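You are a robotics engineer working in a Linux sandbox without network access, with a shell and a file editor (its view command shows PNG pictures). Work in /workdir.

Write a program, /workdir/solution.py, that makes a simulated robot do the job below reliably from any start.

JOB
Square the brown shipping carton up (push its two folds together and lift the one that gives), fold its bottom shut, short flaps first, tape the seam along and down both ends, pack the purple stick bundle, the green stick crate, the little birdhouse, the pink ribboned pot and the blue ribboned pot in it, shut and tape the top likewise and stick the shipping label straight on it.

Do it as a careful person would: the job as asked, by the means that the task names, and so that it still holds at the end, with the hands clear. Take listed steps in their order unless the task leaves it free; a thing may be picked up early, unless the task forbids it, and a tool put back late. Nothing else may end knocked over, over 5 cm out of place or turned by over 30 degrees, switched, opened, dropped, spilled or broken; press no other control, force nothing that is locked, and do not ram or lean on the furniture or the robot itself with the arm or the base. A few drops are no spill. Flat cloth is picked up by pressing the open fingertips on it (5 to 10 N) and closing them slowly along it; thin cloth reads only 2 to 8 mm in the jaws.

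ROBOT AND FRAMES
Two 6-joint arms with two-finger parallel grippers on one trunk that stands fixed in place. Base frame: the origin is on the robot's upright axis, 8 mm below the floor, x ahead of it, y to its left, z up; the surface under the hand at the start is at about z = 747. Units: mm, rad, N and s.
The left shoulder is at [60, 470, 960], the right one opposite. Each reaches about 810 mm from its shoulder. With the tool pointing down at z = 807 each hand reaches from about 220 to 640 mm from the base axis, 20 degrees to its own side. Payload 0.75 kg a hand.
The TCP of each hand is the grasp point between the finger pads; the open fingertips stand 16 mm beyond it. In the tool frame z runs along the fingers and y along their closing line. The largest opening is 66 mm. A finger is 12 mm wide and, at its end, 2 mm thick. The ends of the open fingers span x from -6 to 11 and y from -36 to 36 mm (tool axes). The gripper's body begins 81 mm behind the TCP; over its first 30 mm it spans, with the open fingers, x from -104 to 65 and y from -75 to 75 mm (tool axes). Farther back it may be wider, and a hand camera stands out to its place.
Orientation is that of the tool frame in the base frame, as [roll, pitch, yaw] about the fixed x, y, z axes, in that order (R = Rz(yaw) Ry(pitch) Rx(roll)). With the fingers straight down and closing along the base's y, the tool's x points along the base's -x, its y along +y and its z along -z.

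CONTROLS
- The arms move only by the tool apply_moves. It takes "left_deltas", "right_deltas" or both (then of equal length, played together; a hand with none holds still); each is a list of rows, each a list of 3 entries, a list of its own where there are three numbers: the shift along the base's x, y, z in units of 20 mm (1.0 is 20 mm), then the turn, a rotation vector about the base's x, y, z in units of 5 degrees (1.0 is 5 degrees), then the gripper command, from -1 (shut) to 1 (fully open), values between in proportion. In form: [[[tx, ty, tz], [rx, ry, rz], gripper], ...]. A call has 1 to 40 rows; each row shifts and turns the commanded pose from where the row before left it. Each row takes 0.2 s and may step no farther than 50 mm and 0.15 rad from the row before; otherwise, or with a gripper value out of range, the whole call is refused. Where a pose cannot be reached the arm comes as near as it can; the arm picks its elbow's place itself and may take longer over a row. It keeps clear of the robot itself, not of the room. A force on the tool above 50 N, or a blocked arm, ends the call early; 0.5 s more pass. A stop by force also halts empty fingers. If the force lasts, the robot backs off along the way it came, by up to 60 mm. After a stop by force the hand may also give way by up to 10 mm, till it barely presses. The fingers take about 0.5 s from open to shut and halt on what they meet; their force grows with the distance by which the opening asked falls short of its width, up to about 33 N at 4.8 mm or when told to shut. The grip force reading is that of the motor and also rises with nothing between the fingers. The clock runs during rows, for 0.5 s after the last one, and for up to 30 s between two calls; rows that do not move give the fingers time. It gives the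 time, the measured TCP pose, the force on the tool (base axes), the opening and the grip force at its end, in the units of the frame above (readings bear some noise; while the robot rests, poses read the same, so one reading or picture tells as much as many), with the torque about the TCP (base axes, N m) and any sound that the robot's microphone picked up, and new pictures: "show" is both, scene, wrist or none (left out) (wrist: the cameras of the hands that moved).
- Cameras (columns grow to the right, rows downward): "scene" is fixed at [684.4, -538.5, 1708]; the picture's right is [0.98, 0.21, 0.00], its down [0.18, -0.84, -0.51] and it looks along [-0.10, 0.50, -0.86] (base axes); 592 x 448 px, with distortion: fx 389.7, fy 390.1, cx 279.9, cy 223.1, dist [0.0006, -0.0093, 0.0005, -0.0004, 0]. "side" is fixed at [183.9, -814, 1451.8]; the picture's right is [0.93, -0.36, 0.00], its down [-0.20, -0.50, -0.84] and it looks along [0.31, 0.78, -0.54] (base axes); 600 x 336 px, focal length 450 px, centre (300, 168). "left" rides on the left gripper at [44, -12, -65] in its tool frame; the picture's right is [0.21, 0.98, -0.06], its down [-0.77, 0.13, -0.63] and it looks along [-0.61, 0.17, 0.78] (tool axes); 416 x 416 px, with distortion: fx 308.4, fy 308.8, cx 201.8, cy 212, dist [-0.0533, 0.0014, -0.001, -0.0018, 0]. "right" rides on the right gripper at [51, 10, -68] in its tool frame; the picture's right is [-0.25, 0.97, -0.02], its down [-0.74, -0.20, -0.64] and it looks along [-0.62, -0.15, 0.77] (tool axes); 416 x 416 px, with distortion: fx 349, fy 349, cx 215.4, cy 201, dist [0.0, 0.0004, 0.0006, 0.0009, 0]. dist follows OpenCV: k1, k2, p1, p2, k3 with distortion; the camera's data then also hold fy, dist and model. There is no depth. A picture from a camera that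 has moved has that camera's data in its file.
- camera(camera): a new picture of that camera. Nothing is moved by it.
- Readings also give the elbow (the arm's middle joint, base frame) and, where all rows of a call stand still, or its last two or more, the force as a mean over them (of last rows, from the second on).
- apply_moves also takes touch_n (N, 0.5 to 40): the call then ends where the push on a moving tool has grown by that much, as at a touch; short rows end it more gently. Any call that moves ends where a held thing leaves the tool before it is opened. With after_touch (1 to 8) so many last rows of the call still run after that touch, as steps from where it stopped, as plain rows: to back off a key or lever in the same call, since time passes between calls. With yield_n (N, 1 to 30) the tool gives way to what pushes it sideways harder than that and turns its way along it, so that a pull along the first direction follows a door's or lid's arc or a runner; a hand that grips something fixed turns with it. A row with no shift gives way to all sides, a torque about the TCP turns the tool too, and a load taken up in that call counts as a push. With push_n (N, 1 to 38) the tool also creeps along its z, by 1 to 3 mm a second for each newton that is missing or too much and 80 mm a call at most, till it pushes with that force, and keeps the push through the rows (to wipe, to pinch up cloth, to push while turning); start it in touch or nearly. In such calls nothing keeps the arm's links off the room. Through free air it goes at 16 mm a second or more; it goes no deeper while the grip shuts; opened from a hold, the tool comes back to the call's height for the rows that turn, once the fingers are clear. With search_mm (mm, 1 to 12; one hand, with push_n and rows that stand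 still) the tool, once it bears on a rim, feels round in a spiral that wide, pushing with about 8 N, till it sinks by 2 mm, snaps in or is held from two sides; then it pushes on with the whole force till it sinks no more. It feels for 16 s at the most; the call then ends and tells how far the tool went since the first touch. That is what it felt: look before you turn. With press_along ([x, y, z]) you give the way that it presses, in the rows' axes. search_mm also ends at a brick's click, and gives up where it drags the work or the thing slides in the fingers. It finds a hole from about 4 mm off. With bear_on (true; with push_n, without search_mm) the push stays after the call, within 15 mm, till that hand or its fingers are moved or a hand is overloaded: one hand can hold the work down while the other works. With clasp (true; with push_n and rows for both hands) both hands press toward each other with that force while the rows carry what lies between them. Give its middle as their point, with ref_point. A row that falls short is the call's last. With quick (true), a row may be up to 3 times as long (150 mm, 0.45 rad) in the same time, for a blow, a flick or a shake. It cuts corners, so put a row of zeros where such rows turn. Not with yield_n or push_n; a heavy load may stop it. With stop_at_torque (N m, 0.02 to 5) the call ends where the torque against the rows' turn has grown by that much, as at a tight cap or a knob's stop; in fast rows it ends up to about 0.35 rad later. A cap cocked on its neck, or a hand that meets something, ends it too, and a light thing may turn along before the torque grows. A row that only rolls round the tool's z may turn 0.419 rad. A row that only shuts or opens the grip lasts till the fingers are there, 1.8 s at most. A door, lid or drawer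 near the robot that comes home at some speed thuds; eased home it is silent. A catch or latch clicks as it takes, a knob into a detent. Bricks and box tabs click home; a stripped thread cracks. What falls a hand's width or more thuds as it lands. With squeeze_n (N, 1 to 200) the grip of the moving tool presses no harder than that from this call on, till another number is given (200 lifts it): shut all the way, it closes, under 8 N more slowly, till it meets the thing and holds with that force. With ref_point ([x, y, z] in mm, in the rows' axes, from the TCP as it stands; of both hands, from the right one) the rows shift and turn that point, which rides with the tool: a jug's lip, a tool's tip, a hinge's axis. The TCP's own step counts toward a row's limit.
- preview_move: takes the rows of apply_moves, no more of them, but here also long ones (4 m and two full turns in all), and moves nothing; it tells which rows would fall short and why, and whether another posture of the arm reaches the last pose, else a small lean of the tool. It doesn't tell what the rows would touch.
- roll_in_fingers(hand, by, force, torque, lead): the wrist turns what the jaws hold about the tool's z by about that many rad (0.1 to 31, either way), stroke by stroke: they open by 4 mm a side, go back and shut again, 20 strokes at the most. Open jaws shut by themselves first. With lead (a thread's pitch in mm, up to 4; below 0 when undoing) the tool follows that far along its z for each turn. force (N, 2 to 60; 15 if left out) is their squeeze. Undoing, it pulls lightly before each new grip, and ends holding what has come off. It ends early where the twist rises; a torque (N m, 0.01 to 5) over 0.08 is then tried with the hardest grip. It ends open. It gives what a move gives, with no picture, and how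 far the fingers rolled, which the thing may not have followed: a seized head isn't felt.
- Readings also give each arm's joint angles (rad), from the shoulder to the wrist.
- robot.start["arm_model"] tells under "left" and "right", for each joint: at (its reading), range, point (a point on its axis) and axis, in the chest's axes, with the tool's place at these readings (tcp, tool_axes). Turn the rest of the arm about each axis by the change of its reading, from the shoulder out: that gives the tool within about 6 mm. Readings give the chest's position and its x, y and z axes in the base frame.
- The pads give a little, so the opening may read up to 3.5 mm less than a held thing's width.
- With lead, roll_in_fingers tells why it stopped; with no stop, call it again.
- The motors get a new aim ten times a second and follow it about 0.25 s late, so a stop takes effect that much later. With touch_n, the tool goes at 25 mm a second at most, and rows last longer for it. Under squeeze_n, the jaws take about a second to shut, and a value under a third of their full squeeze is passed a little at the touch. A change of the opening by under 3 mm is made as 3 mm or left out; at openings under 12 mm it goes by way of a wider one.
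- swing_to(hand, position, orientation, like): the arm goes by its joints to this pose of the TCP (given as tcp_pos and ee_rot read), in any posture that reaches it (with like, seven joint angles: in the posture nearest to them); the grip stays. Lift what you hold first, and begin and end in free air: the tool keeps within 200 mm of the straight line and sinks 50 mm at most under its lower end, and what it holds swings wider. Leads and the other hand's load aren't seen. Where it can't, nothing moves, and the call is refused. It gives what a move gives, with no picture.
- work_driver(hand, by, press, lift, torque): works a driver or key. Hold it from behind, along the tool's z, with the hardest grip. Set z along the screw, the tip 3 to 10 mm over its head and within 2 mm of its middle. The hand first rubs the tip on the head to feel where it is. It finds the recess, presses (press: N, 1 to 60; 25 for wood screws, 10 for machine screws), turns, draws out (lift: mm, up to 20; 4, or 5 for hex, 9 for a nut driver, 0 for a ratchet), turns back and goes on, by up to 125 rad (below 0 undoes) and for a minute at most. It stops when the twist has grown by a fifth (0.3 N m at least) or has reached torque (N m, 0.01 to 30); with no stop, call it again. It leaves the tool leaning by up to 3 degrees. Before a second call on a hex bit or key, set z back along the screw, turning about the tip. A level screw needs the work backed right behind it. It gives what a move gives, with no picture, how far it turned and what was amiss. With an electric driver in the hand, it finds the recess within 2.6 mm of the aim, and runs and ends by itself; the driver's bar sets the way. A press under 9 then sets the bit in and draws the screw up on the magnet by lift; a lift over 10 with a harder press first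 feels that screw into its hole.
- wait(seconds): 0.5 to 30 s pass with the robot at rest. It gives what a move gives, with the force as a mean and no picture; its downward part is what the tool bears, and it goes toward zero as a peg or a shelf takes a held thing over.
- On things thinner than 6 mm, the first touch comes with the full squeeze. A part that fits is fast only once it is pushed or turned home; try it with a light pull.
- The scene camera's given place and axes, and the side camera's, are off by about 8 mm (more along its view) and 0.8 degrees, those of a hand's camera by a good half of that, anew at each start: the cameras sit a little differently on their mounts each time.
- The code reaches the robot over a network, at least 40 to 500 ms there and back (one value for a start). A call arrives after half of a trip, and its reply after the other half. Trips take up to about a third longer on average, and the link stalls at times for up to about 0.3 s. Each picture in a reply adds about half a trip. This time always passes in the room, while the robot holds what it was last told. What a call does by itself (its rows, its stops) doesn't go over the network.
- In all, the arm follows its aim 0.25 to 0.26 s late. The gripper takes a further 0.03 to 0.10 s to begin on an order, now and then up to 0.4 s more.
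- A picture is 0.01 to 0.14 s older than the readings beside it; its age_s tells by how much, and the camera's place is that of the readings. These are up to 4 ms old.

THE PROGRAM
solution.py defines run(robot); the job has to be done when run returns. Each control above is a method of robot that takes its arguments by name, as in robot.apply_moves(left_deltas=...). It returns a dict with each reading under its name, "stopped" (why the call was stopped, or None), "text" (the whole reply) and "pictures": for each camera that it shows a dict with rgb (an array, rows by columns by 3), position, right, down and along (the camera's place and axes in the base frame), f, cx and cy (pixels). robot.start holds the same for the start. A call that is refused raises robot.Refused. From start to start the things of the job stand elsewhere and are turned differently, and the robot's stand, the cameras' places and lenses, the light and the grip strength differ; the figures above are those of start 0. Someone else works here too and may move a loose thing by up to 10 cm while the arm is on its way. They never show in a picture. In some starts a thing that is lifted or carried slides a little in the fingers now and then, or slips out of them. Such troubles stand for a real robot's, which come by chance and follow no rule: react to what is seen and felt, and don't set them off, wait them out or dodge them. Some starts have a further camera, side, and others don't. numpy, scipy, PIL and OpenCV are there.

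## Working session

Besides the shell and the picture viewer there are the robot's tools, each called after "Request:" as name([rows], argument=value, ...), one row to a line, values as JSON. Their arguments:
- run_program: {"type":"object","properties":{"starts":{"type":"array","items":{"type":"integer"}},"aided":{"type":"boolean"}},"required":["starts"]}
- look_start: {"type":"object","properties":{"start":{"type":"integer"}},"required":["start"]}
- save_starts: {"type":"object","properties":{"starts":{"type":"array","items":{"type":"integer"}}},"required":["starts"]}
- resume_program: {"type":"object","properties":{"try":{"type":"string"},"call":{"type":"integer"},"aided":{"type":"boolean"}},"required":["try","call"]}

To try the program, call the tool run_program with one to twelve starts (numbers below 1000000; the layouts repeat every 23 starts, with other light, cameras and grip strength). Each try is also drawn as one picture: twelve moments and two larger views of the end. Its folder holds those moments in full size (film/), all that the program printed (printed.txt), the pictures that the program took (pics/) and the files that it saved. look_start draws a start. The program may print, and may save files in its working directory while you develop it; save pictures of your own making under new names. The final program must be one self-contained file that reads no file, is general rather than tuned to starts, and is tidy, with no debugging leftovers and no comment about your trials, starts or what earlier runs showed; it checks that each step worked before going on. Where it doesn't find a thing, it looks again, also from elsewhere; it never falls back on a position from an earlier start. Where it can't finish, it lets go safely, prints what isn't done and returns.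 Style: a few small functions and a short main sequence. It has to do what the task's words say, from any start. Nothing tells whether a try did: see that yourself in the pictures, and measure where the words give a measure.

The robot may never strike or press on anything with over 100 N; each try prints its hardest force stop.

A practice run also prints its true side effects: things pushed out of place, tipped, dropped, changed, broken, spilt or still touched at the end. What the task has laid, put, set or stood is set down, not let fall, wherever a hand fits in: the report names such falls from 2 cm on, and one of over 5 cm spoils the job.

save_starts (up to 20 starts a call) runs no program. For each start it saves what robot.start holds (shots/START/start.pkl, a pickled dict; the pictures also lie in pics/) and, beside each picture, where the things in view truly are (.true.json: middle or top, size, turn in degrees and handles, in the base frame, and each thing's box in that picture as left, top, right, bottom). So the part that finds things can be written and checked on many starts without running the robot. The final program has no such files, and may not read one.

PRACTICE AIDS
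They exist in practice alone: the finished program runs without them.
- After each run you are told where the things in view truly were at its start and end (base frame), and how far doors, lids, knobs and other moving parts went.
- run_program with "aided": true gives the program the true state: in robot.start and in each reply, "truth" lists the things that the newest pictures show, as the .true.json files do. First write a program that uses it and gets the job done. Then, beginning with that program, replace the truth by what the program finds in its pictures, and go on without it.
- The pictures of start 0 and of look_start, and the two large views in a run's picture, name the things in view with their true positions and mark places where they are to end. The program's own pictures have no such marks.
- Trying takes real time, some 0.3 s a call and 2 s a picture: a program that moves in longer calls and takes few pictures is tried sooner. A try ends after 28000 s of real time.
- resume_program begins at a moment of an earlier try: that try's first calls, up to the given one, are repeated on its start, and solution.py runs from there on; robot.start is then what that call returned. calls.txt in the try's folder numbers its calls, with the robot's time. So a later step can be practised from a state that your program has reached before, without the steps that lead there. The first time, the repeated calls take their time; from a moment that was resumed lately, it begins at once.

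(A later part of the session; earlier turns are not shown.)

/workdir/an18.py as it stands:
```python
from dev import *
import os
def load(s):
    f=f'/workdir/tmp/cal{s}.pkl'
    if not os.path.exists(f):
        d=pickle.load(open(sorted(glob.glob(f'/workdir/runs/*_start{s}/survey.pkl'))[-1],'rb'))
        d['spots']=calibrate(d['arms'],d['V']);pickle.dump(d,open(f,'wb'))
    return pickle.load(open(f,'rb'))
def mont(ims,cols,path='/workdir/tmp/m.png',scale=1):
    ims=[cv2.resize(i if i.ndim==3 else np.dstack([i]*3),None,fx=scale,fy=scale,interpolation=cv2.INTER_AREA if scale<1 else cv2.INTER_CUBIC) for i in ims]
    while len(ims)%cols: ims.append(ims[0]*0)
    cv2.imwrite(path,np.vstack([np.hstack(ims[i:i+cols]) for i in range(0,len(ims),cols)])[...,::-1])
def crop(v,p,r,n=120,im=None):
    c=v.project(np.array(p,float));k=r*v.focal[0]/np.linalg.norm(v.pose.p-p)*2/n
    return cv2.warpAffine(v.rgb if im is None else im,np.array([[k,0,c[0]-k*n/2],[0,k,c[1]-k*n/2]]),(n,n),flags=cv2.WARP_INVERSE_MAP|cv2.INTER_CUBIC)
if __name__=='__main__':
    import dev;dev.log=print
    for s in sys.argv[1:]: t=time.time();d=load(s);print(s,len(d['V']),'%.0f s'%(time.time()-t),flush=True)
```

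```bash
cd /workdir && cat src/d_camera.py src/e_sight.py
```

```text
# ---------------------------------------------------------------- cameras and calibration

def nudge(values):
    """A small shift in mm and turn in degrees."""
    return Pose(values[:3], spin(np.radians(values[3:6])))


def lens(focal, centre):
    return np.vstack([np.column_stack([np.diag(focal), centre]), Z])


class Camera:
    """A hand's camera: its lens, its place on the tool and its colour cast."""

    def __init__(self, arm, picture):
        self.arm, self.zoom, self.grey = arm, 1.0, np.ones(3)
        self.mount = self.told = arm.told.inv @ Pose(picture["position"], axes(picture["along"], vec(*picture["right"])))
        self.focal = vec(picture["f"], picture.get("fy", picture["f"]))
        self.centre = vec(picture["cx"], picture["cy"]) - 0.5
        self.size = picture["rgb"].shape[1::-1]
        K = lens(self.focal, self.centre)
        self.maps = cv2.initUndistortRectifyMap(K, vec(*picture.get("dist", [0] * 5)), None, K, self.size, cv2.CV_32FC1)


class View:
    """A picture, freed of distortion, with the joint angles at which it was taken."""

    def __init__(self, camera, picture):
        self.camera, self.motors = camera, camera.arm.motors
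        self.rgb = cv2.remap(picture["rgb"], *camera.maps, cv2.INTER_CUBIC, borderMode=cv2.BORDER_REPLICATE)
        self.update()

    def update(self):
        self.pose = self.camera.arm.pose_at(self.motors) @ self.camera.mount
        self.focal = self.camera.focal * self.camera.zoom
        self.unproject = self.pose.R @ np.linalg.inv(lens(self.focal, self.camera.centre))

    def project(self, points):
        local = (points - self.pose.p) @ self.pose.R
        return local[..., :2] / np.maximum(local[..., 2:], 5) * self.focal + self.camera.centre


def snap(rig, arm):
    rig.go(arm, None)
    return View(arm.camera, rig.robot.camera(camera=arm.name)["pictures"][arm.name])


def look(rig, arm, target, places, roll=0):
    """A list with a view of the target from the first of these places that the arm can take its camera to, if any."""
    ways = ([Step(Pose(place, axes(target - place, y=-X) @ turn(Z, 180 + arm.side * (roll + more))) @ arm.camera.mount.inv, OPEN)]
            for place in places for more in sorted(range(-150, 181, 30), key=abs))
    try:
        way = rig.choose(arm, ways, enough=20, least=12)
    except Trouble:
        return []
    rig.travel({arm: way})
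    return [snap(rig, arm)]


def park(rig, *arms):
    rig.travel({arm: [Step(Pose((290, 430 * arm.side, 1080), DOWN), OPEN)] for arm in arms})


def matched(views):
    """Pairs of pixels that seem to show the same spot, and the views that they lie in."""
    sift, features = cv2.SIFT_create(700, contrastThreshold=0.02, enable_precise_upscale=True), []
    for k, view in enumerate(views):
        keys, looks = sift.detectAndCompute(view.rgb, None)
        if len(keys) > 10:
            features.append((k, np.array([key.pt for key in keys]), np.sqrt(looks / looks.sum(1, keepdims=True))))
    pixels, owners = [], []
    for (a, at_a, looks_a), (b, at_b, looks_b) in combinations(features, 2):
        unlike = 1 - looks_a @ looks_b.T
        best, (first, second) = unlike.argmin(1), np.partition(unlike, 1, 1)[:, :2].T
        good = (first < 0.6 * second) & (unlike.argmin(0)[best] == np.arange(len(best)))
        good &= np.linalg.norm(at_a - at_b[best], axis=1) > 6
        pixels += zip(at_a[good], at_b[best[good]])
        owners += [(a, b)] * good.sum()
    return np.reshape(pixels, (-1, 2, 2)), np.reshape(owners, (-1, 2)).astype(int)


def crossing(views, pixels, owners):
    """Where the rays of matched pixels pass each other, and by how many pixels they miss."""
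    eyes = np.array([view.pose.p for view in views])[owners]
    u, v = np.einsum("nkij,nkj->kni", np.array([view.unproject for view in views])[owners], np.insert(pixels, 2, 1, -1))
    between = eyes[:, 1] - eyes[:, 0]
    normal, across_u, across_v = np.cross(u, v), np.cross(between, u), np.cross(between, v)
    depth = (across_v * normal).sum(1) / (normal * normal).sum(1)
    miss = (normal * between).sum(1) / np.sqrt((across_u ** 2 + across_v ** 2).sum(1))
    return eyes[:, 0] + u * depth[:, None], miss * views[0].focal[0]


# How far the joints' zeros, the shoulder's frame, the camera's mount and its focal length may be off.
DOUBT = vec(*np.radians([0.7, 0.6, 0.6, 2.5, 2.5, 2.5]), 1, 1, 1, 0.1, 0.1, 0.01, 3, 3, 4, 0.3, 0.3, 0.3, 0.01)


def calibrate(arms, views):
    """Fits both arms and their cameras so that all views agree; returns the spots that they show."""
    def misses(x, used):
        for arm, values in zip(arms, x.reshape(2, -1) * DOUBT):
            arm.offsets, arm.base = values[:6], nudge(values[6:]) + arm.mount
            arm.camera.mount, arm.camera.zoom = arm.camera.told @ nudge(values[12:]), 1 + values[18]
        for view in views:
            view.update()
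        return crossing(views, pixels[used], owners[used])[1]

    def errors(x, used, within):
        miss = misses(x, used) * 3 / within
        return np.concatenate([0.6 * miss / np.hypot(1, miss), x])

    pixels, owners = matched(views)
    x, pair = np.zeros(2 * len(DOUBT)), owners @ (len(views), 1)
    for within in (45, 12, 4, 1.5):
        used = np.abs(misses(x, ...)) < within
        used &= np.bincount(pair, used)[pair] >= 6
        if used.sum() < 1000:
            raise Trouble("the hands' pictures have too little in common")
        x = least_squares(errors, x, max_nfev=8, args=(used, within)).x
    misses(x, used);log('cal',used.sum(),len(used),'%.2f'%np.median(np.abs(misses(x,used))),*[np.degrees(a.offsets) for a in arms])
    return crossing(views, pixels[used], owners[used])[0]


# For the left arm, and mirrored for the right one: the camera's place, where it looks, and its roll.
SURVEY = [((300, 380, 1150), (330, 410, 740), 0), ((430, 270, 1130), (290, 270, 740), 90),
          ((420, 120, 1130), (300, 50, 740), 150), ((400, 80, 1150), (470, 170, 740), 30),
          ((380, 250, 1150), (470, 410, 740), -60), ((500, 330, 1130), (580, 360, 740), -30),
          ((300, 350, 1120), (430, 130, 740), 60), ((280, 330, 1120), (620, 130, 770), 100),
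          ((450, 350, 1080), (700, 80, 790), -30), ((330, 60, 1150), (640, 40, 760), 0),
          ((400, -30, 1050), (720, 40, 810), 120), ((450, 150, 1000), (750, 30, 830), 180),
          ((300, 150, 980), (720, 40, 820), -120), ((480, 20, 1100), (700, 40, 790), -90),
          ((380, 230, 950), (720, 50, 810), 40)]


def survey(rig):
    """Views of the whole table from both hands, with their wrists in all manner of postures."""
    views = []
    park(rig, *rig.arms)
    for arm in rig.arms:
        mirror = vec(1, arm.side, 1)
        for place, target, roll in SURVEY:
            views += look(rig, arm, mirror * target, [mirror * place], roll)
        park(rig, arm)
    return views


# ---------------------------------------------------------------- finding things

# Colours by the logarithms of red and of blue over green.
COLOURS = {"grey": (0, 0), "table": (-0.22, 0.13), "brown": (0.2, -0.3), "purple": (0.6, 0.75), "green": (-0.42, -0.7),
           "pink": (0.95, 0.47), "blue": (-0.75, 0.58), "red": (0.78, -0.05)}
SHADES = [*COLOURS, "white", "dark"]


def balance(camera, views):
    """Takes a camera's grey from its own fingers, the only part of its pictures that is always dark."""
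    pictures = np.array([view.rgb for view in views if view.camera is camera])
    brightest = pictures.max((0, 3))
    fingers = ndimage.binary_erosion(brightest < cv2.threshold(brightest, 0, 1, cv2.THRESH_OTSU)[0], iterations=5)
    camera.grey = pictures[:, fingers].mean((0, 1))


@lru_cache(64)
def classified(view):
    """Each pixel's place in the list of shades."""
    rgb = (cv2.GaussianBlur(view.rgb, (0, 0), 0.6) / view.camera.grey + 0.03).astype(np.float32)
    tint = np.log(rgb[..., ::2] / rgb[..., 1:2])
    nearest = np.argmin([((tint - colour) ** 2).sum(-1) for colour in COLOURS.values()], 0)
    dark = ndimage.binary_opening((nearest == 0) & (rgb[..., 1] < 1.9), iterations=2)
    white = cv2.morphologyEx(np.uint8((nearest <= 1) & (rgb[..., 0] > 2.6)), cv2.MORPH_CLOSE, np.ones((7, 7)))
    return np.select([white > 0, dark], [SHADES.index("white"), SHADES.index("dark")], nearest)


@lru_cache(64)
def evidence(view, colour):
    """From 1 where a pixel has one of these colours to -1 where not; the dark robot may hide anything."""
    votes = np.float32([1 if shade in colour else 0 if shade == "dark" else -1 for shade in SHADES])
    return cv2.GaussianBlur(votes[classified(view)], (0, 0), 1.2)


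def silhouette(view, parts):
    canvas = np.zeros(view.rgb.shape[:2], np.uint8)
    for part in parts:
        corners = (np.clip(view.project(part), -3000, 3000) * 16).astype(np.int32)
        cv2.fillConvexPoly(canvas, cv2.convexHull(corners), 1, shift=4)
    return canvas


def support(views, colour, parts):
    """How many pixels speak for a body of these convex parts, less those that speak against it."""
    masks = [silhouette(view, parts) for view in views]
    return sum(cv2.mean(evidence(view, colour), mask)[0] * cv2.countNonZero(mask) for view, mask in zip(views, masks))


def likeness(views, colour, parts):
    """From 0 to 1: how well a body's outline fits the patch of its colour."""
    hits, misses = 0, 30
    for view in views:
        votes, inside = evidence(view, colour), silhouette(view, parts)
        around = cv2.dilate(inside, np.ones((21, 21))) > inside
        hits += votes[inside > 0].clip(0).sum()
        misses += votes[around].clip(0).sum() - votes[inside > 0].clip(None, 0).sum()
    return hits / (hits + misses)


def climb(score, start, steps, rounds=(1, -0.5, 0.3)):
    """The best values near the start; those with no step stay."""
    values, steps = np.array(start, float), np.diag(steps)[np.flatnonzero(steps)]
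    for size in rounds:
        simplex = np.eye(len(steps) + 1)[:, 1:] * size
        values = values + minimize(lambda x: -score(values + x @ steps), simplex[0], method="Nelder-Mead",
                                   options=dict(initial_simplex=simplex, xatol=abs(size) / 8, fatol=np.inf)).x @ steps
    return values


def level(x, y, z, yaw):
    return Pose((x, y, z), turn(Z, yaw))


def chart(views, colour, height):
    """Spots 5 mm apart on a level, and the mean evidence of a colour at each."""
    spots = grid(np.arange(100, 900, 5), np.arange(-700, 700, 5), (height,)).reshape(160, 280, 3)
    total, weights = 0, 0.05
    for view in views:
        votes = cv2.remap(evidence(view, colour), view.project(spots).astype(np.float32), None, cv2.INTER_LINEAR)
        steepness = ((view.pose.p[2] - height) / np.linalg.norm(view.pose.p - spots, axis=-1)) ** 4
        total, weights = total + votes * steepness, weights + np.abs(votes) * steepness
    return spots, total / weights


def showing(views, point, most=8):
    """The views that show a point best."""
    return sorted(views, key=lambda view: (np.abs(view.project(point) / view.camera.size - 0.5).max() > 0.5,
                                           unit(point - view.pose.p)[2]))[:most]


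def disc(x, y, z, radius):
    return Block(Pose((x, y, z)), (2 * radius, 2 * radius, 0), radius).outline(0)


def upright(*size, radius=0):
    return [Block(Pose(Z * size[2] / 2), size, radius)]


# A thing's telling colour and the convex parts that have it, the turn that leaves them alike,
# the height of its frame above the table, and its solid shape.
Thing = namedtuple("Thing", "colour parts symmetry height blocks")
THINGS = {
    "flat carton": Thing("brown", [np.vstack([grid(span, (cut - 289.5, -50), (1, 13)), grid(span, (119.5 - cut,), (1, 7))])
                                   for span, cut in (((-47, 47), 0), ((-134, 134), 4))], 180, 0,
                         [Block(Pose((0, -85, 6)), (272, 412, 12))]),
    "tape gun": Thing("red or pink", [disc(36, 8.5, 24, 37.4), grid((-151, -25), (-28, -8), (-12, 12))], 360, 29,
                      [Block(Pose((36, 8.5, 0)), (110, 110, 56), 55), Block(Pose((-88, -18, 0)), (126, 24, 30)),
                       Block(level(112, -33, 0, -32), (92, 36, 56), 12)]),
    "label": Thing("white", [grid((-57, 57), (-38, 38), (0,))], 180, 75, [Block(Pose((35, 0, -38)), (110, 110, 76))]),
    "purple stick bundle": Thing("purple", [grid((13 * end, 55 * end), (-15, 15), (1, 23)) for end in (1, -1)], 180, 0,
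                                 upright(112, 30, 24)),
    "green stick crate": Thing("green", [grid((x, 36), (y, 22), (4, 31)) * (end, end, 1)
                                         for x, y in ((-36, 13), (27, -22)) for end in (1, -1)], 180, 0, upright(74, 48, 32)),
    "little birdhouse": Thing("green", [np.vstack([grid((0,), (-23, 23), (62,)), grid((x,), (-23, 23), (42,))])
                                        for x in (-23, 23)], 180, 0, upright(50, 46, 62)),
    "pink ribboned pot": Thing("pink", [disc(0, 0, 57, 21)], 1, 0, upright(50, 50, 61, radius=24)),
    "blue ribboned pot": Thing("blue", [disc(0, 0, 57, 21)], 1, 0, upright(50, 50, 61, radius=24))}


def solids(name, pose):
    return [Block(pose @ block.pose, 2 * block.half, block.radius) for block in THINGS[name].blocks]


def locate(views, name, guess, region, climbing=0):
    """The pose of a thing within a region, level with a guess and turned like it, and how well it fits there."""
    colour, parts, symmetry = THINGS[name][:3]
    middle, found = np.mean(parts[0], 0), []
    spots, votes = chart(views, colour, guess(middle)[2])
    blur = np.ptp(np.vstack(parts)[:, :2], axis=0).min() / 15
    heat = ndimage.gaussian_filter(votes.clip(0), blur) - ndimage.gaussian_filter(votes.clip(0), 2 * blur)
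    heat *= region.distance(spots) < 0
    peaks = (heat == ndimage.maximum_filter(heat, 7)) & (heat > max(0.5 * heat.max(), 0.05))
    starts = [[(*spot - turn(Z, yaw) @ middle, yaw) for yaw in guess.yaw + np.arange(0, symmetry, 36)]
              for spot in spots[peaks][np.argsort(-heat[peaks])[:4]]]
    for group in starts + [[(*guess.p, guess.yaw)]]:
        seen = showing(views, level(*group[0])(middle))

        def score(values):
            return support(seen, colour, [level(*values)(part) for part in parts])

        rough = max((climb(score, start, (8, 8, 0, 12), [2]) for start in group), key=score)
        *place, yaw = climb(score, rough, (4, 4, climbing, 3))
        pose = level(*place, yaw - symmetry * np.round((yaw - guess.yaw) / symmetry))
        found.append((pose, likeness(seen, colour, [pose(part) for part in parts]) * (region.distance(pose.p) < 0)))
    return max(found, key=lambda option: option[1])


def remember(rig, name, pose):
    rig.things[name], rig.room[name] = pose, solids(name, pose)
    return pose


def overlook(rig, arm, target, bearing=0):
    """A list with a view of a target from above, from the arm's side or so many degrees round from there."""
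    toward = turn(Z, -arm.side * bearing) @ unit((arm.mount - target) * (X + Y))
    return look(rig, arm, target, [target + toward * out + Z * up for out, up in ((110, 330), (190, 280), (260, 230))])


def see(rig, name, views=()):
    """Finds a thing anew in these views, or else in further ones, and notes its place."""
    last, views = rig.things[name], list(views)
    arm = min(rig.arms, key=lambda arm: (bool(arm.held), np.linalg.norm(arm.mount - last.p)))
    for bearing in (0, 50, -50, None):
        pose, fit = locate(views, name, last, Block(last, (400, 400, 400), 200)) if views else (None, 0);views and seen_log(rig,name,pose,fit)
        if fit > 0.62:
            return remember(rig, name, pose)
        expect(bearing is not None, f"the {name} is not to be seen")
        views += overlook(rig, arm, last.p, bearing)


def fit_carton(views, guess, loose):
    """The carton that fits the views best, and how well; `loose` tells if its shear and each upper flap may differ."""
    def carton(values):
        box = Carton(Pose(guess.pose.p + (*values[:2], 0), turn(Z, values[2]) @ guess.pose.R), guess.shear + values[3],
                     np.minimum(guess.upper + values[4:], np.maximum(guess.upper, 90)), guess.lower)
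        return box.but(pose=box.pose + Z * (guess.wall(FRONT).p - box.wall(FRONT).p))

    def score(values):
        return support(views, "brown", carton(values).panels()) - 0.5 * values[4:] @ values[4:]

    rough = climb(score, np.zeros(8), (10, 10, 5, 6 * loose[0], 0, 0, 0, 0), (2, -1))
    box = carton(climb(score, rough, (3, 3, 1.5, *np.multiply(loose, (2, 8, 8, 8, 8)))))
    return box, likeness(views, "brown", box.panels())


def see_carton(rig, guess, arms, loose=(0, 1, 1, 1, 1)):
    """Finds the carton near a guess with the cameras of these hands, and notes it."""
    middle, views = guess.bulk()[0].pose.p, []
    rig.room["carton"] = guess.bulk()
    for arm, (ahead, aside) in product(arms, ((120, 220), (-80, 250))):
        views += look(rig, arm, middle, [middle + (ahead - less, (aside + less / 2) * arm.side, 300 - less) for less in (0, 40, 80)])
    box, fit = fit_carton(views, guess, loose);carton_log(rig,guess,box,fit,views)
    expect(fit > 0.85, "the carton does not stand as it should")
    rig.carton, rig.room["carton"] = box, box.bulk()
    return box


def table_top(views, flat):
    """The space over the table, as a block whose middle lies in the table's surface."""
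    spots, votes = chart(views, "table brown purple green pink blue red", flat.p[2])
    patches = ndimage.label(ndimage.binary_opening(ndimage.gaussian_filter(votes, 1) > 0, iterations=3))[0]
    bare = (patches == np.bincount(patches[patches > 0]).argmax()) & (chart(views, "table", flat.p[2])[1] > 0)
    middle, size, yaw = cv2.minAreaRect(spots[ndimage.binary_opening(bare, iterations=2)][:, :2].astype(np.float32))
    return Block(level(*middle, flat.p[2], yaw), (*size, 300))


def leaning_board(views, spots, table):
    """The board with the folding instructions; most of the spots that the views have in common lie on it."""
    def board(values):
        return Block(level(*values) @ Pose((0, 0, 137), turn(Y, 30)), (10, 430, 310))

    start = (*np.median(spots[(spots[:, 2] > table + 30) & (spots[:, 0] > 600)], 0)[:2], table, 0)
    seen = showing(views, vec(*start[:3]), 14)
    return board(climb(lambda values: support(seen, "white grey brown", [board(values).outline(-1, -0.3)]), start, (20, 20, 0, 4)))


def take_stock(rig):
    """Calibrates the arms and finds everything on the table."""
    rig.room = {"table": [Block(Pose((500, 0, 735)), (2000, 2000, 200))], "board": [Block(Pose((900, 0, 735)), (520, 2000, 600))]}
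    views = survey(rig)
    spots = calibrate(rig.arms, views);keep(rig,views,spots)
    chart_table(rig, views, spots)


def chart_table(rig, views, spots):
    for arm in rig.arms:
        balance(arm.camera, views)
    ahead = Pose((430, 0, 740))
    flat, fit = locate(views, "flat carton", ahead, Block(ahead, (700, 1000, 300)), 4)
    expect(fit > 0.85, "the flat carton is not to be seen")
    rig.table, height = table_top(views, flat), flat.p[2]
    rig.room = {"table": [Block(Pose((500, 0, height - 50)), (2000, 2000, 100))],
                "stand": [Block(Pose((0, 0, 735)), (360, 1400, 200))], "board": [leaning_board(views, spots, height)]}
    for name, thing in THINGS.items():
        pose, fit = locate(views, name, Pose(rig.table.pose.p + Z * thing.height), rig.table);seen_log(rig,name,pose,fit)
        remember(rig, name, pose)
        if fit < 0.7:
            see(rig, name)
```

```bash
cd /workdir && cat src/f_square.py src/g_fold.py src/h_tape.py src/i_pack.py src/j_label.py
```

```text
# ---------------------------------------------------------------- squaring and turning the carton

def pad(side, opening=OPEN):
    """The end of one finger's pad, in the tool frame."""
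    return TIP + Y * side * opening / 2


def by_arm(rig, pairs):
    return dict(zip(rig.arms, zip(*pairs)))


NAIL = vec(8, 0, 16)
FLAT, HELD = (2, 0, 17, 8), (110, 41, 55, 55, 4)
SQUARING = [(40, 0, 17, 8, 9), (60, 1, 18, 8, 6.5), (75, 6, 24, 8, 5), (90, 14, 30, 10, 5), (107, 26, 36, 14, 5),
            (125, 42, 42, 30, 5), (140, 52, 48, 45, 5), HELD]


def squeeze(flat, plan, opened, tipped, left_lean, right_lean, force, gap=0, lifts=(0, 0)):
    """Steps for both hands that push the carton's two folds together while it is opened by so many degrees."""
    *spots, slide = plan
    foot = Y * (slide * (1 - np.cos(np.radians(min(opened, 75)))) / 0.74 - 120) + Z * CARD
    left = foot + turn(X, tipped) @ Y * 240 + X * spots[0]
    right = foot - turn(X, tipped - opened) @ Y * 170 + X * spots[1]
    push = flat.R @ unit(left - right) * force
    return [Step(flat @ placed(NAIL, fold + vec(0, side * gap, lift), turn(X, -side * tilt) @ turn(Z, 90 * side) @ DOWN),
                 16, -side * push) for side, fold, tilt, lift in zip((1, -1), (left, right), (left_lean, right_lean), lifts)]


def break_open(rig, flat, plan, height):
    """Pushes the folds together and lifts the right one; tells whether the carton gave.

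    It gives only if the fingertips bear on the creases themselves, so their heights are taken from the table."""
    def hands(*row):
        return by_arm(rig, [squeeze(flat, plan, *row)])

    def nails():
        return np.array([flat.inv(arm.pose(NAIL)) for arm in rig.arms])

    rig.travel(by_arm(rig, [squeeze(flat, plan, *row) for row in [(*FLAT, 0, 9, (100, 100)), (*FLAT, 0), *SQUARING]]))
    rig.move(hands(*FLAT, 0, 9, (12, 6)), speed=90)
    rig.settle(*rig.arms)
    rig.move({arm: [Step(way[0].to, None, -3 * Z)] for arm, way in hands(*FLAT, 0, 9, (-4, -12)).items()}, speed=25)
    wanted = nails()[:, 2] + (0.3, height)
    lifts = wanted - (CARD, CARD + 6)
    for _ in range(4):
        rig.move(hands(*FLAT, 0, 9, lifts), speed=25)
        rig.move(hands(*FLAT, 3, 0, lifts), speed=25)
        miss = nails()[:, 2] - wanted;log('miss',miss,wanted)
        if np.abs(miss).max() < 0.9:
            break
        lifts -= miss
    rig.move(hands(*FLAT, 8, 0, lifts))
    flat_span = np.linalg.norm(np.diff(nails(), axis=0));log('span',flat_span)
    if flat_span > 398:
        for row in ((5, 12), (8, 18), (15, 16), (27, 12)):
            rig.move(hands(row[0], *FLAT[1:], row[1], 0, lifts), speed=30);probe(rig,row)
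        log('span',np.linalg.norm(np.diff(nails(), axis=0)))
        if 6 < flat_span - np.linalg.norm(np.diff(nails(), axis=0)) < 24:
            return True
    rig.move(hands(*FLAT, 4, 0, lifts), speed=50)
    rig.move(hands(*FLAT, 0, 12, (5, 5)))
    rig.move(hands(*FLAT, 0, 12, (100, 100)))
    return False


def carried(box, end):
    """Poses of the carton from one rest to another, clear of the table in between."""
    def lowest(pose):
        return box.but(pose=pose).bulk()[0].outline(-1, 1)[:, 2].min()

    poses = [box.pose.toward(end, part) for part in np.linspace(0, 1, 7)]
    return [pose + Z * (lowest(end) + 22 - lowest(pose)) for pose in poses] + [end + -Z * 2]


def upending(box, place, slant, along, roll):
    """The way of a hand that takes the lying carton by its uppermost flap, stands it at a place and leaves."""
    grip = box.pose.inv @ box.flap(BACK, -8) @ placed(TIP, vec(0, along, 52), turn(X, slant) @ axes(-Z, y=X * roll))
    before, after = (pose @ grip @ Pose(-Z * 60) for pose in (box.pose, place))
    return [[Step(before, 50), box.pose @ grip, None, *[0] * 4], [pose @ grip for pose in carried(box, place)],
            [None, 50, 50, 50, after]]


def toppling(box, place, pitch, roll):
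    """The way of a hand that takes the upturned carton by the end of a flap it stands on, lays it down and leaves."""
    grip = placed(TIP, vec(-HALF_WIDTH, -91, 24 - FLAP_END), turn(X, -pitch) @ axes(Y, y=X * roll))
    return [[Step(box.pose @ (grip + vec(0, -55, 110)), 30), box.pose @ (grip + -Y * 50)],
            [Step(box.pose @ grip, None, box.pose.R @ Y * 3), None, *[0] * 4, box.pose @ grip],
            [pose @ grip for pose in carried(box, place)],
            [Step(place @ (grip + -X * 6), 16), None, None, place @ (grip + vec(-6, -65, 15))]]


def pressing(spot, opening, force, heading, slant, roll):
    """The way of a hand that bears on a spot with its fingertips and leaves; it leans toward a heading."""
    touch = placed(TIP, spot, turn(Z, heading) @ turn(Y, slant) @ axes(-Z, X * roll))
    return [[Step(touch + Z * 35, opening), touch, Step(touch, None, -Z * force)], [touch, touch + Z * 35]]


def lying_down(place):
    """The pose of the carton on its side, open toward the robot."""
    return Pose(place.p + (20, 15, HALF_WIDTH + CARD / 2), turn(Y, -90))


# ---------------------------------------------------------------- folding the flaps

SLANTS, ROLLS = (0, 15, -15, 30, -30), (1, -1)


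def on_flap(box, side, roll, angle, opening, lean=0, force=0, slant=0, along=0, reach=73):
    """A step with the outer fingertip on a flap; the hand leans outward, and is slanted along the hinge."""
    flap = box.flap(side, angle)
    R = box.wall(side).R @ turn(Y, lean) @ turn(X, -slant) @ axes(-Z, y=X * roll)
    finger = pad(roll, max(opening, CARD)) + X * roll * np.clip(slant / 6, -6, 6)
    return Step(placed(finger, flap((CARD / 2, along, reach)), R), opening, -flap.R[:, 0] * force)


def shifted(step, shift, opening=None):
    return Step(step.to + shift, step.grip if opening is None else opening)


def astride(box, side, step, opening):
    """The steps that set open jaws over a flap's edge and bring it to a step made for an upright flap."""
    away = box.flap(side, box.upper[side])(Z * 88) - box.flap(side, 0)(Z * 88)
    return [shifted(step, shift, opening) for shift in (away + Z * 45, away, 0)]


def spreading(box, side, slant, roll):
    """The way of a hand that bends a flap outward from within."""
    def push(angle, force):
        flap = box.flap(side, angle)
        R = box.wall(side).R @ turn(X, -slant) @ axes(-Z, y=X * roll)
        return Step(placed(pad(roll, CARD), flap((-CARD / 2, 0, 66)), R), 0, flap.R[:, 0] * force)

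    first, last = push(box.upper[side] + 16, 0), push(-25, 0)
    return [[shifted(first, Z * 60), first, push(0, 1), push(-20, 2), push(-40, 3), push(-60, 3), push(-80, 4)],
            [push(-55, 1), last, shifted(last, Z * 70)]]


def gathering(box, side, slant, roll):
    """The way of a hand that stands a spread flap up again, leaning out just enough for its neighbours."""
    upright = on_flap(box, side, roll, 0, 0, slant=slant)
    return [[astride(box, side, upright, 45), on_flap(box, side, roll, 8, 45, 0, 3, slant)],
            [shifted(upright, 0, 45), shifted(upright, Z * 50, 45)]]


def tucking(found, box, side, slant, roll):
    """The way of a hand that pinches a short flap, squares the tube at its place, folds the flap in and leaves."""
    rows = [(0, 0, 0, 0), (15, 0, 0, 0), (17, 30, 0, 2), (28, 34, 3, 3), (45, 34, 10, 4), (65, 26, 20, 5),
            (85, 16, 27, 5), (103, 16, 25, 6), (95, 16, 25, 5), (70, 16, 20, 0)]
    *tuck, ease = [on_flap(box, side, roll, *row, np.interp(row[0], (25, 85), (slant, 0))) for row in rows]
    return [astride(found, side, on_flap(found, side, roll, 0, 0, slant=slant), 45), [0, 0, 0, *tuck],
            [ease, shifted(on_flap(box, side, roll, 50, 16, 20, 0, slant), Z * 62)]]


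def closing_back(box, slant):
    """The way of a hand that holds the left flap down with one finger while its jaws bend the back flap over it,
    and then shuts that flap until its open jaws stand across the seam, a fingertip on each long flap."""
    def fork(angle, opening, reach, force=0):
        grip = placed(TIP, vec(0, 64, reach), turn(X, -slant) @ axes(-Z, y=X))
        return Step(box.flap(BACK, angle) @ grip, opening, -Z * force)

    rows = [(15, 20, -20, 0, slant, 62, 12), (5, OPEN, 0, 0, slant, 62, 14), (8, OPEN, 0, 0, slant, 62, 62)]
    rows += [(angle, OPEN, 6, 3 + angle / 12, slant, 62, 66 - angle / 8) for angle in (25, 45, 60, 75, 88)]
    return [[fork(0, 56, 108), fork(0, 56, 50), fork(0, 56, 5, 5), fork(0, 14, 5, 5), fork(22, 11, 6, 5), fork(44, 11, 9, 5)],
            [on_flap(box, BACK, 1, *row) for row in rows + [(90, OPEN, 0, 24, slant, 62, 54)]]]


def closing_front(box, roll):
    """The way of a hand that pushes the front flap shut, opposite the other hand, bears on it and leaves."""
    def push(angle, force):
        return on_flap(box, FRONT, roll, angle, 0, 35, force, 25, -22, 62)

    shut = [push(angle, np.interp(angle, (-5, 15, 90), (0, 4.5, 10))) for angle in np.linspace(box.upper[FRONT] - 17, 90, 8)]
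    return [[shifted(shut[0], Z * 50), *shut, push(90, 18)], [push(90, 0), shifted(push(90, 0), Z * 80)]]


def braced(rig, arm, way, **pace):
    """Leads one arm along a way while the other stays where it is and takes up the sideways push."""
    other = rig.other(arm)
    forces = [other.force * Z - step.force * (X + Y) for step in steps_of(way)]
    rig.move({arm: way, other: [Step(other.aim, None, force) for force in forces]}, **pace)


def approach_flaps(rig, sides, make, slants=SLANTS):
    """Brings each hand to the start of a way for its flap; returns the legs of both ways in pairs."""
    ways = {arm: rig.choose(arm, (make(side, *style) for style in product(slants, ROLLS)), ("carton", "other arm"))
            for arm, side in zip(rig.arms, sides)}
    rig.travel(ways)
    return zip(*ways.values())


def fold_shut(rig, found, place):
    """Folds the upper flaps shut with the carton at a place, short ones first; the left hand stays on the seam."""
    left, right = rig.arms
    box = found.but(pose=place, shear=0)
    enter, tuck, leave = approach_flaps(rig, (LEFT, RIGHT), partial(tucking, found, box))
    rig.both(enter, speed=60);probe(rig,'enter')
    rig.both(tuck, speed=60);probe(rig,'tucked')
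    rig.go(left, leave[0])
    box = see_carton(rig, box.but(upper=box.upper * (1, 0, 1, 0) + (0, 55, 0, 95))).but(shear=0)
    fork, shut_back = back = rig.choose(left, (closing_back(box, slant) for slant in (58, 64, 52, 68, 48)), ("carton", "other arm"), 22)
    rig.travel({left: back})
    rig.go(left, fork, speed=60);probe(rig,'fork')
    rig.go(right, leave[1])
    shut_front, leave = front = rig.choose(right, (closing_front(box, roll) for roll in ROLLS), ("carton",))
    rig.travel({right: front})
    braced(rig, right, shut_front, speed=60);probe(rig,'front')
    braced(rig, left, shut_back, speed=60)
    rig.go(right, leave)
    return see_carton(rig, box.but(upper=SHUT))


# ---------------------------------------------------------------- taping

ROLLER = vec(140, -50, 0)
GUN_GRIP = placed(TIP, vec(-37, -17, -8), axes(-Z, X))
# The roller's place along the seam and above the lid, the gun's tilt, and its push along the seam and upward.
TO_FIRST_END = [(-185, 30, -30), (-175, -48, -30), (-150, -48, -30)]
UP_FIRST_END = [(-136, -48, -30, 4.5), (-136, -25, -30, 4.5, 2), (-136, 0, -30, 3, 2), (-136, 22, -30, 0, 2)]
TO_MIDDLE = [(-118, 22, -30, 1, 1), (-116, 15, -28, 1, -6), (-90, 15, -15, 2, -7), (-50, 15, 0, 2, -7), (15, 15, 0, 2, -7)]
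DOWN_LAST_END = [(70, 15, 15, 2, -7), (116, 15, 40, 2, -6), (130, 15, 48, 2), (147, 12, 52, 2), (147, -8, 55, 0, -1),
                 (136, -10, 55, -4, -1), (136, -48, 55, -4, -1), (150, -44, 50), (155, 30, 30), (160, 85, 20)]


def gun_parts(gun):
    """The roll, the handle and the nose."""
    return [Block(gun @ Pose((30, 7, 0)), (110, 110, 56), 55), Block(gun @ Pose((-93, -17, 0)), (120, 24, 34)),
            Block(gun @ Pose((112, -33, 0), turn(Z, -32)), (92, 36, 56), 12)]


def rolling(box, rows):
    """Steps that lead the gun's roller in the plane of the seam; it tapes toward the left wall."""
    def step(along, height, tilt, forward=0, upward=0):
        gun = box.pose @ placed(ROLLER, vec(0, along, LID + height), turn(X, -tilt) @ axes(-X, x=-Z))
        return Step(gun @ GUN_GRIP, None, box.pose.R @ vec(0, forward, upward))

    return [step(*row) for row in rows]


def stepping_aside(box, start, slant):
    """The way of the hand on the seam to a place beside it, out of the gun's path."""
    beside = box.pose @ placed(TIP + X * 6, vec(57, 45, LID), turn(Z, -60) @ turn(X, -slant) @ axes(-Z, y=X))
    return [start, start + Z * 30, beside + Z * 30, beside, Step(beside, OPEN, -20 * Z)]


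def take_gun(rig):
    right = rig.right
    gun = see_gun(rig)
    grip = gun @ GUN_GRIP
    rig.travel({right: [Step(grip + Z * 70, 50), grip, grip + Z * 200]})
    rig.go(right, grip, speed=60)
    rig.settle(right)
    rig.go(right, 0, 0, 0, 0)
    right.load, right.contact = (0.3, GUN_GRIP.inv(X * 10)), GUN_GRIP.inv(ROLLER)
    right.cargo = np.vstack([part.outline(-1, 1) for part in gun_parts(GUN_GRIP.inv)])
    rig.go(right, grip + Z * 200)
    return grip, rig.room.pop("gun")


def return_gun(rig, grip, blocks):
    right = rig.right
    rig.travel({right: [grip + Z * 200, grip]})
    rig.go(right, grip + Z * 15)
    rig.go(right, grip + -Z, speed=40)
    right.load, right.contact, right.cargo = NO_LOAD, TIP, TIP
    rig.go(right, grip, 50, 50, 50, grip + Z * 90)
    rig.room["gun"] = blocks


def tape_seam(rig, box):
    """Tapes up one end, along the seam that the left hand holds shut, and down the other end."""
    left, right = rig.arms
    rest = take_gun(rig)
    way = [rolling(box, rows) for rows in (TO_FIRST_END, UP_FIRST_END, TO_MIDDLE, DOWN_LAST_END)]
    log('tape leeway',[round(rig.leeway(right,w,[b for k in('table','stand') for b in rig.room[k]])) for w in way])
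    rig.travel({right: way})
    rig.go(right, way[0])
    rig.settle(right);gun_in_hand(rig,GUN_GRIP)
    braced(rig, right, way[1], speed=35);probe(rig,'up')
    braced(rig, right, way[2], speed=35);probe(rig,'mid')
    rig.go(left, rig.choose(left, (stepping_aside(box, left.goal, s) for s in (50, 42, 58)), ("carton", "other arm")), speed=60)
    for s in way[3]: braced(rig, right, [s], speed=35);probe(rig,'down')
    rig.go(left, left.goal, left.goal + Z * 90)
    return_gun(rig, *rest)


# ---------------------------------------------------------------- packing

Kind = namedtuple("Kind", "size radius hold_height symmetry")
Berth = namedtuple("Berth", "arm tilt pose room points")
GOODS = {"purple stick bundle": Kind((112, 30, 24), 0, 21, 180), "green stick crate": Kind((74, 48, 32), 0, 27, 180),
         "little birdhouse": Kind((50, 46, 62), 0, 42, 90), "pink ribboned pot": Kind((50, 50, 61), 24, 48, 20),
         "blue ribboned pot": Kind((50, 50, 61), 24, 48, 20)}
FLOOR = -RIM + CARD / 2


def solid(kind, foot):
    return Block(foot @ Pose(Z * kind.size[2] / 2), kind.size, kind.radius)


def holding(kind, tilt):
    return Pose(Z * (kind.hold_height - abs(tilt) / 7), turn(Y, tilt) @ DOWN)


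def fetching(kind, foot, tilt):
    """The ways of a hand down to a good, from each side that is alike."""
    for angle in range(0, 360, kind.symmetry):
        grip = foot @ Pose(R=turn(Z, angle)) @ holding(kind, tilt)
        yield [Step(grip @ Pose(-Z * 55) + Z * 25, OPEN), grip]


def berths(rig, box, name, foot, gone):
    """Where in the carton a good could be set down, by which arm and with which tilt of the hand."""
    kind, found = GOODS[name], []
    spots = grid(np.linspace(-48, 48, 9), np.linspace(-84, 84, 15), (FLOOR,))
    outline = grid((-0.5, 0, 0.5), (-0.5, 0, 0.5), (0.25,)) * kind.size
    if kind.radius:
        outline[:, :2] *= 25 / np.maximum(np.linalg.norm(outline[:, :2], axis=1, keepdims=True), 25)
    lining = box.but(pose=Pose()).lining()
    for arm, tilt in product(rig.arms, (0, 15, -15, 30, -30, 42, -42, 52, -52)):
        blocks = rig.blocks(arm, (name, "other arm", *gone))
        leeway = max(rig.leeway(arm, way, blocks) for way in fetching(kind, foot, tilt)) + 7
        grip = holding(kind, tilt)
        shape = np.vstack([outline, grip(hand_points(kind.size[1] + 12))])
        lowest = shape[np.argsort(shape[:, 2])[:70]]
        for R in [turn(Z, yaw) for yaw in range(0, 360, 15)] if leeway > 2 else ():
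            wrists = box.pose(spots + R @ grip(-Z * HAND)) + Z * 100 - arm.mount
            room = np.minimum((REACH - np.linalg.norm(wrists, axis=1)) * 0.7, leeway)
            room = np.minimum(room, clearance(spots[:, None] + shape @ R.T, lining))
            found += [Berth(arm, tilt, Pose(spots[k], R), room[k], spots[k] + lowest @ R.T)
                      for k in np.flatnonzero(room > 2)]
    return found


def arranged(options, placed_last, gap, chance):
    """A berth for each good in turn such that all keep this gap, or None."""
    left = {}
    for name, spots in options.items():
        room = clearance(np.array([spot.points for spot in spots]), placed_last) if placed_last else [gap] * len(spots)
        left[name] = [spot for spot, space in zip(spots, room) if min(space, spot.room) >= gap]
        if not left[name]:
            return None
    if not left:
        return {}
    name = next(iter(left))
    spots = left.pop(name)
    for k in chance.permutation(len(spots))[:3 + len(left)]:
        rest = arranged(left, [solid(GOODS[name], spots[k].pose)], gap, chance)
        if rest is not None:
            return {name: spots[k], **rest}
    return None


def stowage(rig, box, goods, packed):
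    """The roomiest berths for the goods beside those that are packed."""
    names = list(goods)
    options = {name: berths(rig, box, name, goods[name], names[:k]) for k, name in enumerate(names)}
    for gap in np.arange(12, 1, -0.5) if all(options.values()) else ():
        plan = arranged(options, packed, gap, np.random.default_rng(int(2 * gap)))
        if plan:
            log('stowage',gap,[(b.arm.name[0],b.tilt,b.pose.p[:2],round(b.pose.yaw)) for b in plan.values()])
            return plan
    raise Trouble("the goods find no room in the carton")


def stowing(box, kind, berth):
    """The way of a hand that sets a good down in the carton and leaves."""
    down = box.pose @ berth.pose @ holding(kind, berth.tilt)
    above = down + Z * 185 + 40 * unit((berth.arm.mount - down.p) * (X + Y))
    opening = kind.size[1] + 12
    return [above, down + Z * 100, down + Z * 15, Step(down + -Z, None, -2 * Z), None, Step(down, opening), None, None,
            down + Z * 100, above]


# ---------------------------------------------------------------- the label

LABEL = vec(114, 76, 0)


def label_grip(heading, pitch):
    """A hand that pinches the label's free end, about its middle; x leads to the other end."""
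    R = turn(Z, heading) @ turn(Y, pitch) @ axes(X, x=Y)
    return placed(TIP, vec(-43, -np.clip(heading / 2, -24, 24), 0), R)
```

```bash
cd /workdir && cat dev.py; cat show.sh hands.sh both.sh; cat an21.py; ls tmp/*.py; ls runs | tail -30
```

```text
"""practice helpers: loads src/*.py into one namespace, adds logging and truth"""
import sys,glob,pickle,builtins,time,traceback
for _f in sorted(glob.glob('/workdir/src/*.py')): exec(compile(open(_f).read(),_f,'exec'))
np.set_printoptions(precision=1,suppress=True,linewidth=200)
_log=None
def log(*a):
    global _log
    if _log is None: _log=open('log.txt','w')
    builtins.print(*a,file=_log,flush=True)
DOWN=axes(-Z,-X)
T={}
HALT=[1];KEEP=[1]
class Halt(Exception): pass
def halting(f):
    def g(robot):
        try: f(robot)
        except (Halt,Trouble) as e: log('HALT',repr(e),[l.lineno for l in traceback.extract_tb(e.__traceback__)])
    return g
class Spy:
    def __init__(s,robot): s._r=robot;s.start=robot.start;s.Refused=robot.Refused;s.n=0;s.upd(robot.start);s.last=robot.start
    def upd(s,r):
        for x in r.get('truth') or []: T[x['name'].replace('brown shipping carton ','').replace('brown shipping ','')]=dict(x,n=s.n)
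    def __getattr__(s,k):
        def f(**kw):
            try: r=getattr(s._r,k)(**kw)
            except s.Refused as e: log('REFUSED',k,e,np.degrees(kw.get('like',0)),[np.degrees(s.last[a+'_joint angles']) for a in('left','right')],s.last['text'][-600:]);raise
            s.n+=1;s.upd(r)
            if 'clock' in r: s.last=r
            if r.get('stopped'):
                log('!! STOP call',s.n,r['stopped'][:110])
                if HALT and 'force' in r['stopped']: raise Halt()
            for l in r['text'].split('\n'):
                if any(w in l.lower() for w in('sound','heard','thud','click','micro','short','reach')): log('  ~',s.n,l[:150])
            if k=='camera' and KEEP: pickle.dump(dict(pic=r['pictures'][kw['camera']],read={a:b for a,b in s.last.items() if a not in('pictures','arm_model','truth')},T=dict(T)),open(f"c{s.n:03d}_{kw['camera']}.pkl",'wb'))
            return r
        return f
def short(k): return ''.join(w[0] for w in k.split())
def state(rig,tag='',*pics):
    for p in pics: rig.robot.camera(camera=p)
    c=T.get('carton',{});n=rig.robot.n
    log('##',n,tag,[int(x) for x in c.get('centre',[])],c.get('yaw'),c.get('tilt'),'' if c.get('n')==n else '?',' '.join(f"{short(k)}={v['now']:.0f}{'' if v['n']==n else '?'}" for k,v in sorted(T.items(),key=lambda kv:kv[0].split()[1:]+kv[0].split()) if 'now' in v))
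def rep(rig,tag='',*arms):
    for a in arms or rig.arms:
        log('  ',rig.robot.n,tag,a.name,a.pose.p,'err',a.pose.p-a.goal.p,'dq',np.degrees(a.motors-a.aim),'w',a.width,'F',rig.robot.last[a.name+'_contact_force'])
CAL={(19,'left'):([.4,-.6,0,-1.8,-1,2.2],[-.7,1.2,-4.3]),(19,'right'):([.2,.4,-.7,-.8,1.1,1.],[1.9,0,-1.0]),(5,'left'):([.7,.4,-.3,-2.2,.9,3],[4.3,2.1,1.7]),(5,'right'):([.2,0,.1,-1.5,3.4,-.4],[11.7,3.3,.4]),(3,'left'):([-1.1,.1,.1,3.7,1.7,-1.2],[7.4,-3.1,.4]),(3,'right'):([1,.2,-.1,-3.1,1.1,-1.3],[4.9,2,1.9])}
def setup(robot,s=None):
    rig=Rig(Spy(robot))
    for a in rig.arms:
        if s is not None: a.offsets=np.radians(CAL[s,a.name][0]);a.base=Pose(a.mount+CAL[s,a.name][1])
        if robot.start[a.name+'_grip_force']>15: a.grip=0
    return rig
class FakeRobot:
    """kinematics only"""
    class Refused(Exception): pass
    def __init__(s,n):
        import json
        s.start=pickle.load(open(f'/workdir/shots/{n}/start.pkl','rb'));tr=[]
        for f in sorted(glob.glob(f'/workdir/shots/{n}/pics/*.true.json')):
            d=json.load(open(f));tr+=d if isinstance(d,list) else d['things']
        s.start['truth']=tr;s.fake=True
    def __getattr__(s,k):
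        return lambda **kw:dict(s.start,stopped=None,text='',truth=[])
def dry(run,n):
    import os;os.makedirs('/tmp/dry',exist_ok=True);os.chdir('/tmp/dry')
    def note(self,reply):
        self.reply=reply
        for a in self.arms: a.motors=a.aim.copy()
        return reply
    def swing(self,arm): arm.sure=True
    Rig.note=note;Rig.swing=swing
    try: run(FakeRobot(n))
    finally: print(open('log.txt').read())
def qs(rig,tag=''): log('   q',tag,*[np.degrees(a.aim).round() for a in rig.arms])
def thing(k): 
    t=T[k];log('   T',k,t['n'],t['centre'],t.get('yaw'),t.get('tilt'),t.get('handles',''),t.get('foot_top_z'))
PROBE=['side']
def probe(rig,tag=''):
    if isinstance(rig.robot._r,FakeRobot): return qs(rig,tag)
    if PROBE:
        state(rig,tag,*PROBE);log('      err',*[(a.pose.p-a.goal.p).round() for a in rig.arms],[a.width for a in rig.arms])
def steps(rig,ways,**k):
    for st in zip(*ways.values()): rig.move({a:[s] for a,s in zip(ways,st)},**k);probe(rig)
FLIP=[False]
def mark(rig,tag='',**extra):
    n=rig.robot.n;log('== mark',n,tag)
    pickle.dump(dict(rig={k:v for k,v in vars(rig).items() if k not in('robot','reply')},T=dict(T),extra=extra),open(f'mark{n}.pkl','wb'))
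def resume(robot,tr,n,s='*'):
    d=pickle.load(open(glob.glob(f'/workdir/runs/{tr:03d}_start{s}/mark{n}.pkl')[0],'rb'));T.update(d['T'])
    if isinstance(robot,FakeRobot): robot.start['truth']=[]
    rig=Rig.__new__(Rig);vars(rig).update(d['rig']);rig.robot=Spy(robot);rig.robot.n=n;rig.reply=robot.start
    return rig,d['extra']
TN={'flat carton':'carton','tape gun':'red tape gun','label':'shipping label'}
def ints(v): return str(np.round(v).astype(int).tolist()).replace(',','')
def seen_log(rig,name,pose,fit):
    t=T.get(TN.get(name,name));e=''
    if t and 'centre' in t:
        if name=='flat carton' and 'gauge' not in T: T['gauge']=dict(g=pose.p-t['centre']+Z*1.8)
        e='err '+ints((pose.p-t['centre']-T['gauge']['g'])[:2])
    log(rig.robot.n,'saw',name,ints(pose.p),round(pose.yaw),'%.2f'%fit,e)
def carton_log(rig,guess,box,fit,views):
    n=rig.robot.n;log(n,'box',ints(box.pose.p),'moved',ints((box.pose.p-guess.pose.p)[:2]),'%.0f'%(box.pose@guess.pose.inv).yaw,'shear %.0f'%box.shear,ints(box.upper),'%.2f'%fit,len(views))
    if 'gauge' in T and views:
        W=[t['centre']+T['gauge']['g'] for k,t in T.items() if (k=='carton' or k.endswith('wall')) and t['n']>n-12]
        log('     true',*[f"{short(k)}={v['now']:.0f}" for k,v in sorted(T.items(),key=lambda kv:kv[0].split()[1:]+['blfr'.find(kv[0][0])*'x']) if 'now' in v and abs(v['now'])>1.5 and short(k) not in('lw','rw')],'walls off',*[ints(min((box.wall(i).p-w for i in range(4)),key=np.linalg.norm)) for w in W])
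    ims=[]
    for v in views:
        im=v.rgb.copy();cv2.drawContours(im,cv2.findContours(silhouette(v,box.panels()),cv2.RETR_LIST,cv2.CHAIN_APPROX_NONE)[0],-1,(0,255,0),1);ims.append(im)
    if ims: cv2.imwrite(f'box{n:04d}.jpg',np.hstack(ims)[...,::-1]);pickle.dump((views,guess,box),open(f'box{n:04d}.pkl','wb'))
def keep(rig,V,spots): pickle.dump(dict(V=V,T=T,arms=rig.arms,spots=spots),open('survey.pkl','wb'))
d=${D:-$(sh last.sh)}; sed 's/[bflr][bt]f=-\?0?\? //g; s/ dq \[[^]]*\]//; s/\. / /g; s/\.\]/]/g; s/  */ /g' $d/log.txt | tr '\n' '@' | sed 's/@ err/ err/g' | tr '@' '\n' | sed "s, [lr]w=[0-9]*?\?,,g; s, [bflr][bt]f=-\?[012]?\? , ,g; s, [bflr][bt]f=-\?[012]?\? , ,g" | cut -c1-190; cp $d/film.png tmp/m.png
d=${D:-$(sh last.sh)}; python3 mont.py tmp/m.png ${2:-4} 1 $(ls $d/pics/*_left.png $d/pics/*_right.png | grep -v /000_ | sort | tail -${1:-2})
export OMP_NUM_THREADS=1; (python3 $1 ${2:-0 1 2 3 4 5} > tmp/o1 2>&1 &  python3 $1 ${3:-6 7 8 9 10 11} > tmp/o2 2>&1; wait); cat tmp/o1 tmp/o2
from an18 import *
import dev
def stocked(s,again=False):
    f=f'/workdir/tmp/rig{s}.pkl'
    if again or not os.path.exists(f):
        d=load(s);T.clear();T.update(d['T']);rig=setup(FakeRobot(0));T.clear();T.update(d['T']);rig.left,rig.right=rig.arms=d['arms']
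        for a in rig.arms: a.unload()
        chart_table(rig,d['V'],d['spots']);rig.robot=None;pickle.dump(rig,open(f,'wb'))
    rig=pickle.load(open(f,'rb'));rig.robot=Spy(FakeRobot(0));return rig
def ortho(V,z,k=2.5):
    P=grid(np.arange(900,100,-k),np.arange(620,-620,-k),(z,)).reshape(int(800/k),-1,3);tot=0;W=1e-9
    for v in V:
        m=v.project(P).astype(np.float32);w=cv2.remap(np.float32(classified(v)!=SHADES.index('dark')),m,None,cv2.INTER_LINEAR)*((v.pose.p[2]-z)/np.linalg.norm(v.pose.p-P,axis=-1))**40
        tot=tot+cv2.remap(v.rgb,m,None,cv2.INTER_LINEAR)/v.camera.grey*48*w[...,None];W=W+w
    return (tot/W[...,None]).clip(0,255).astype(np.uint8)
def px(p,k=2.5): return ((vec(620,900)-np.asarray(p)[...,1::-1])/k).astype(np.int32)
def draw(im,blocks,c):
    for b in blocks: cv2.polylines(im,[cv2.convexHull(px(b.outline(-1,1)))],True,c)
if __name__=='__main__':
  for s in sys.argv[1:]:
    o=[];dev.log=lambda *a:o.append(a[2][:2]+' '+a[5]+a[6][3:]);rig=stocked(s,True);print(s,T['gauge']['g'],*o)
    d=load(s)
    for a in d['arms']: balance(a.camera,d['V'])
    im=ortho(d['V'],rig.table.pose.p[2]);draw(im,[rig.table],(255,255,0));draw(im,sum(rig.room.values(),[]),(255,0,0));draw(im,Carton(level(380,-28,0,33)).bulk(),(0,255,0));cv2.putText(im,s,(5,20),0,.7,(0,0,255),2);cv2.imwrite(f'tmp/top{s}.png',im[...,::-1])
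tmp/dev_old.py
tmp/flip1.py
tmp/fold_test.py
tmp/label1.py
tmp/survey1.py
tmp/sv.py
tmp/t.py
tmp/tape1.py
tmp/tape2.py
tmp/tape3.py
061_start19
062_start19
063_start19
064_start19
065_start19
066_start19
067_start19
068_start19
069_start19
070_start19
071_start19
072_start19
073_start19
074_start19
075_start19
075_start2
075_start3
075_start6
076_start0
076_start1
076_start10
076_start11
076_start2
076_start3
076_start4
076_start5
076_start6
076_start7
076_start8
076_start9
```

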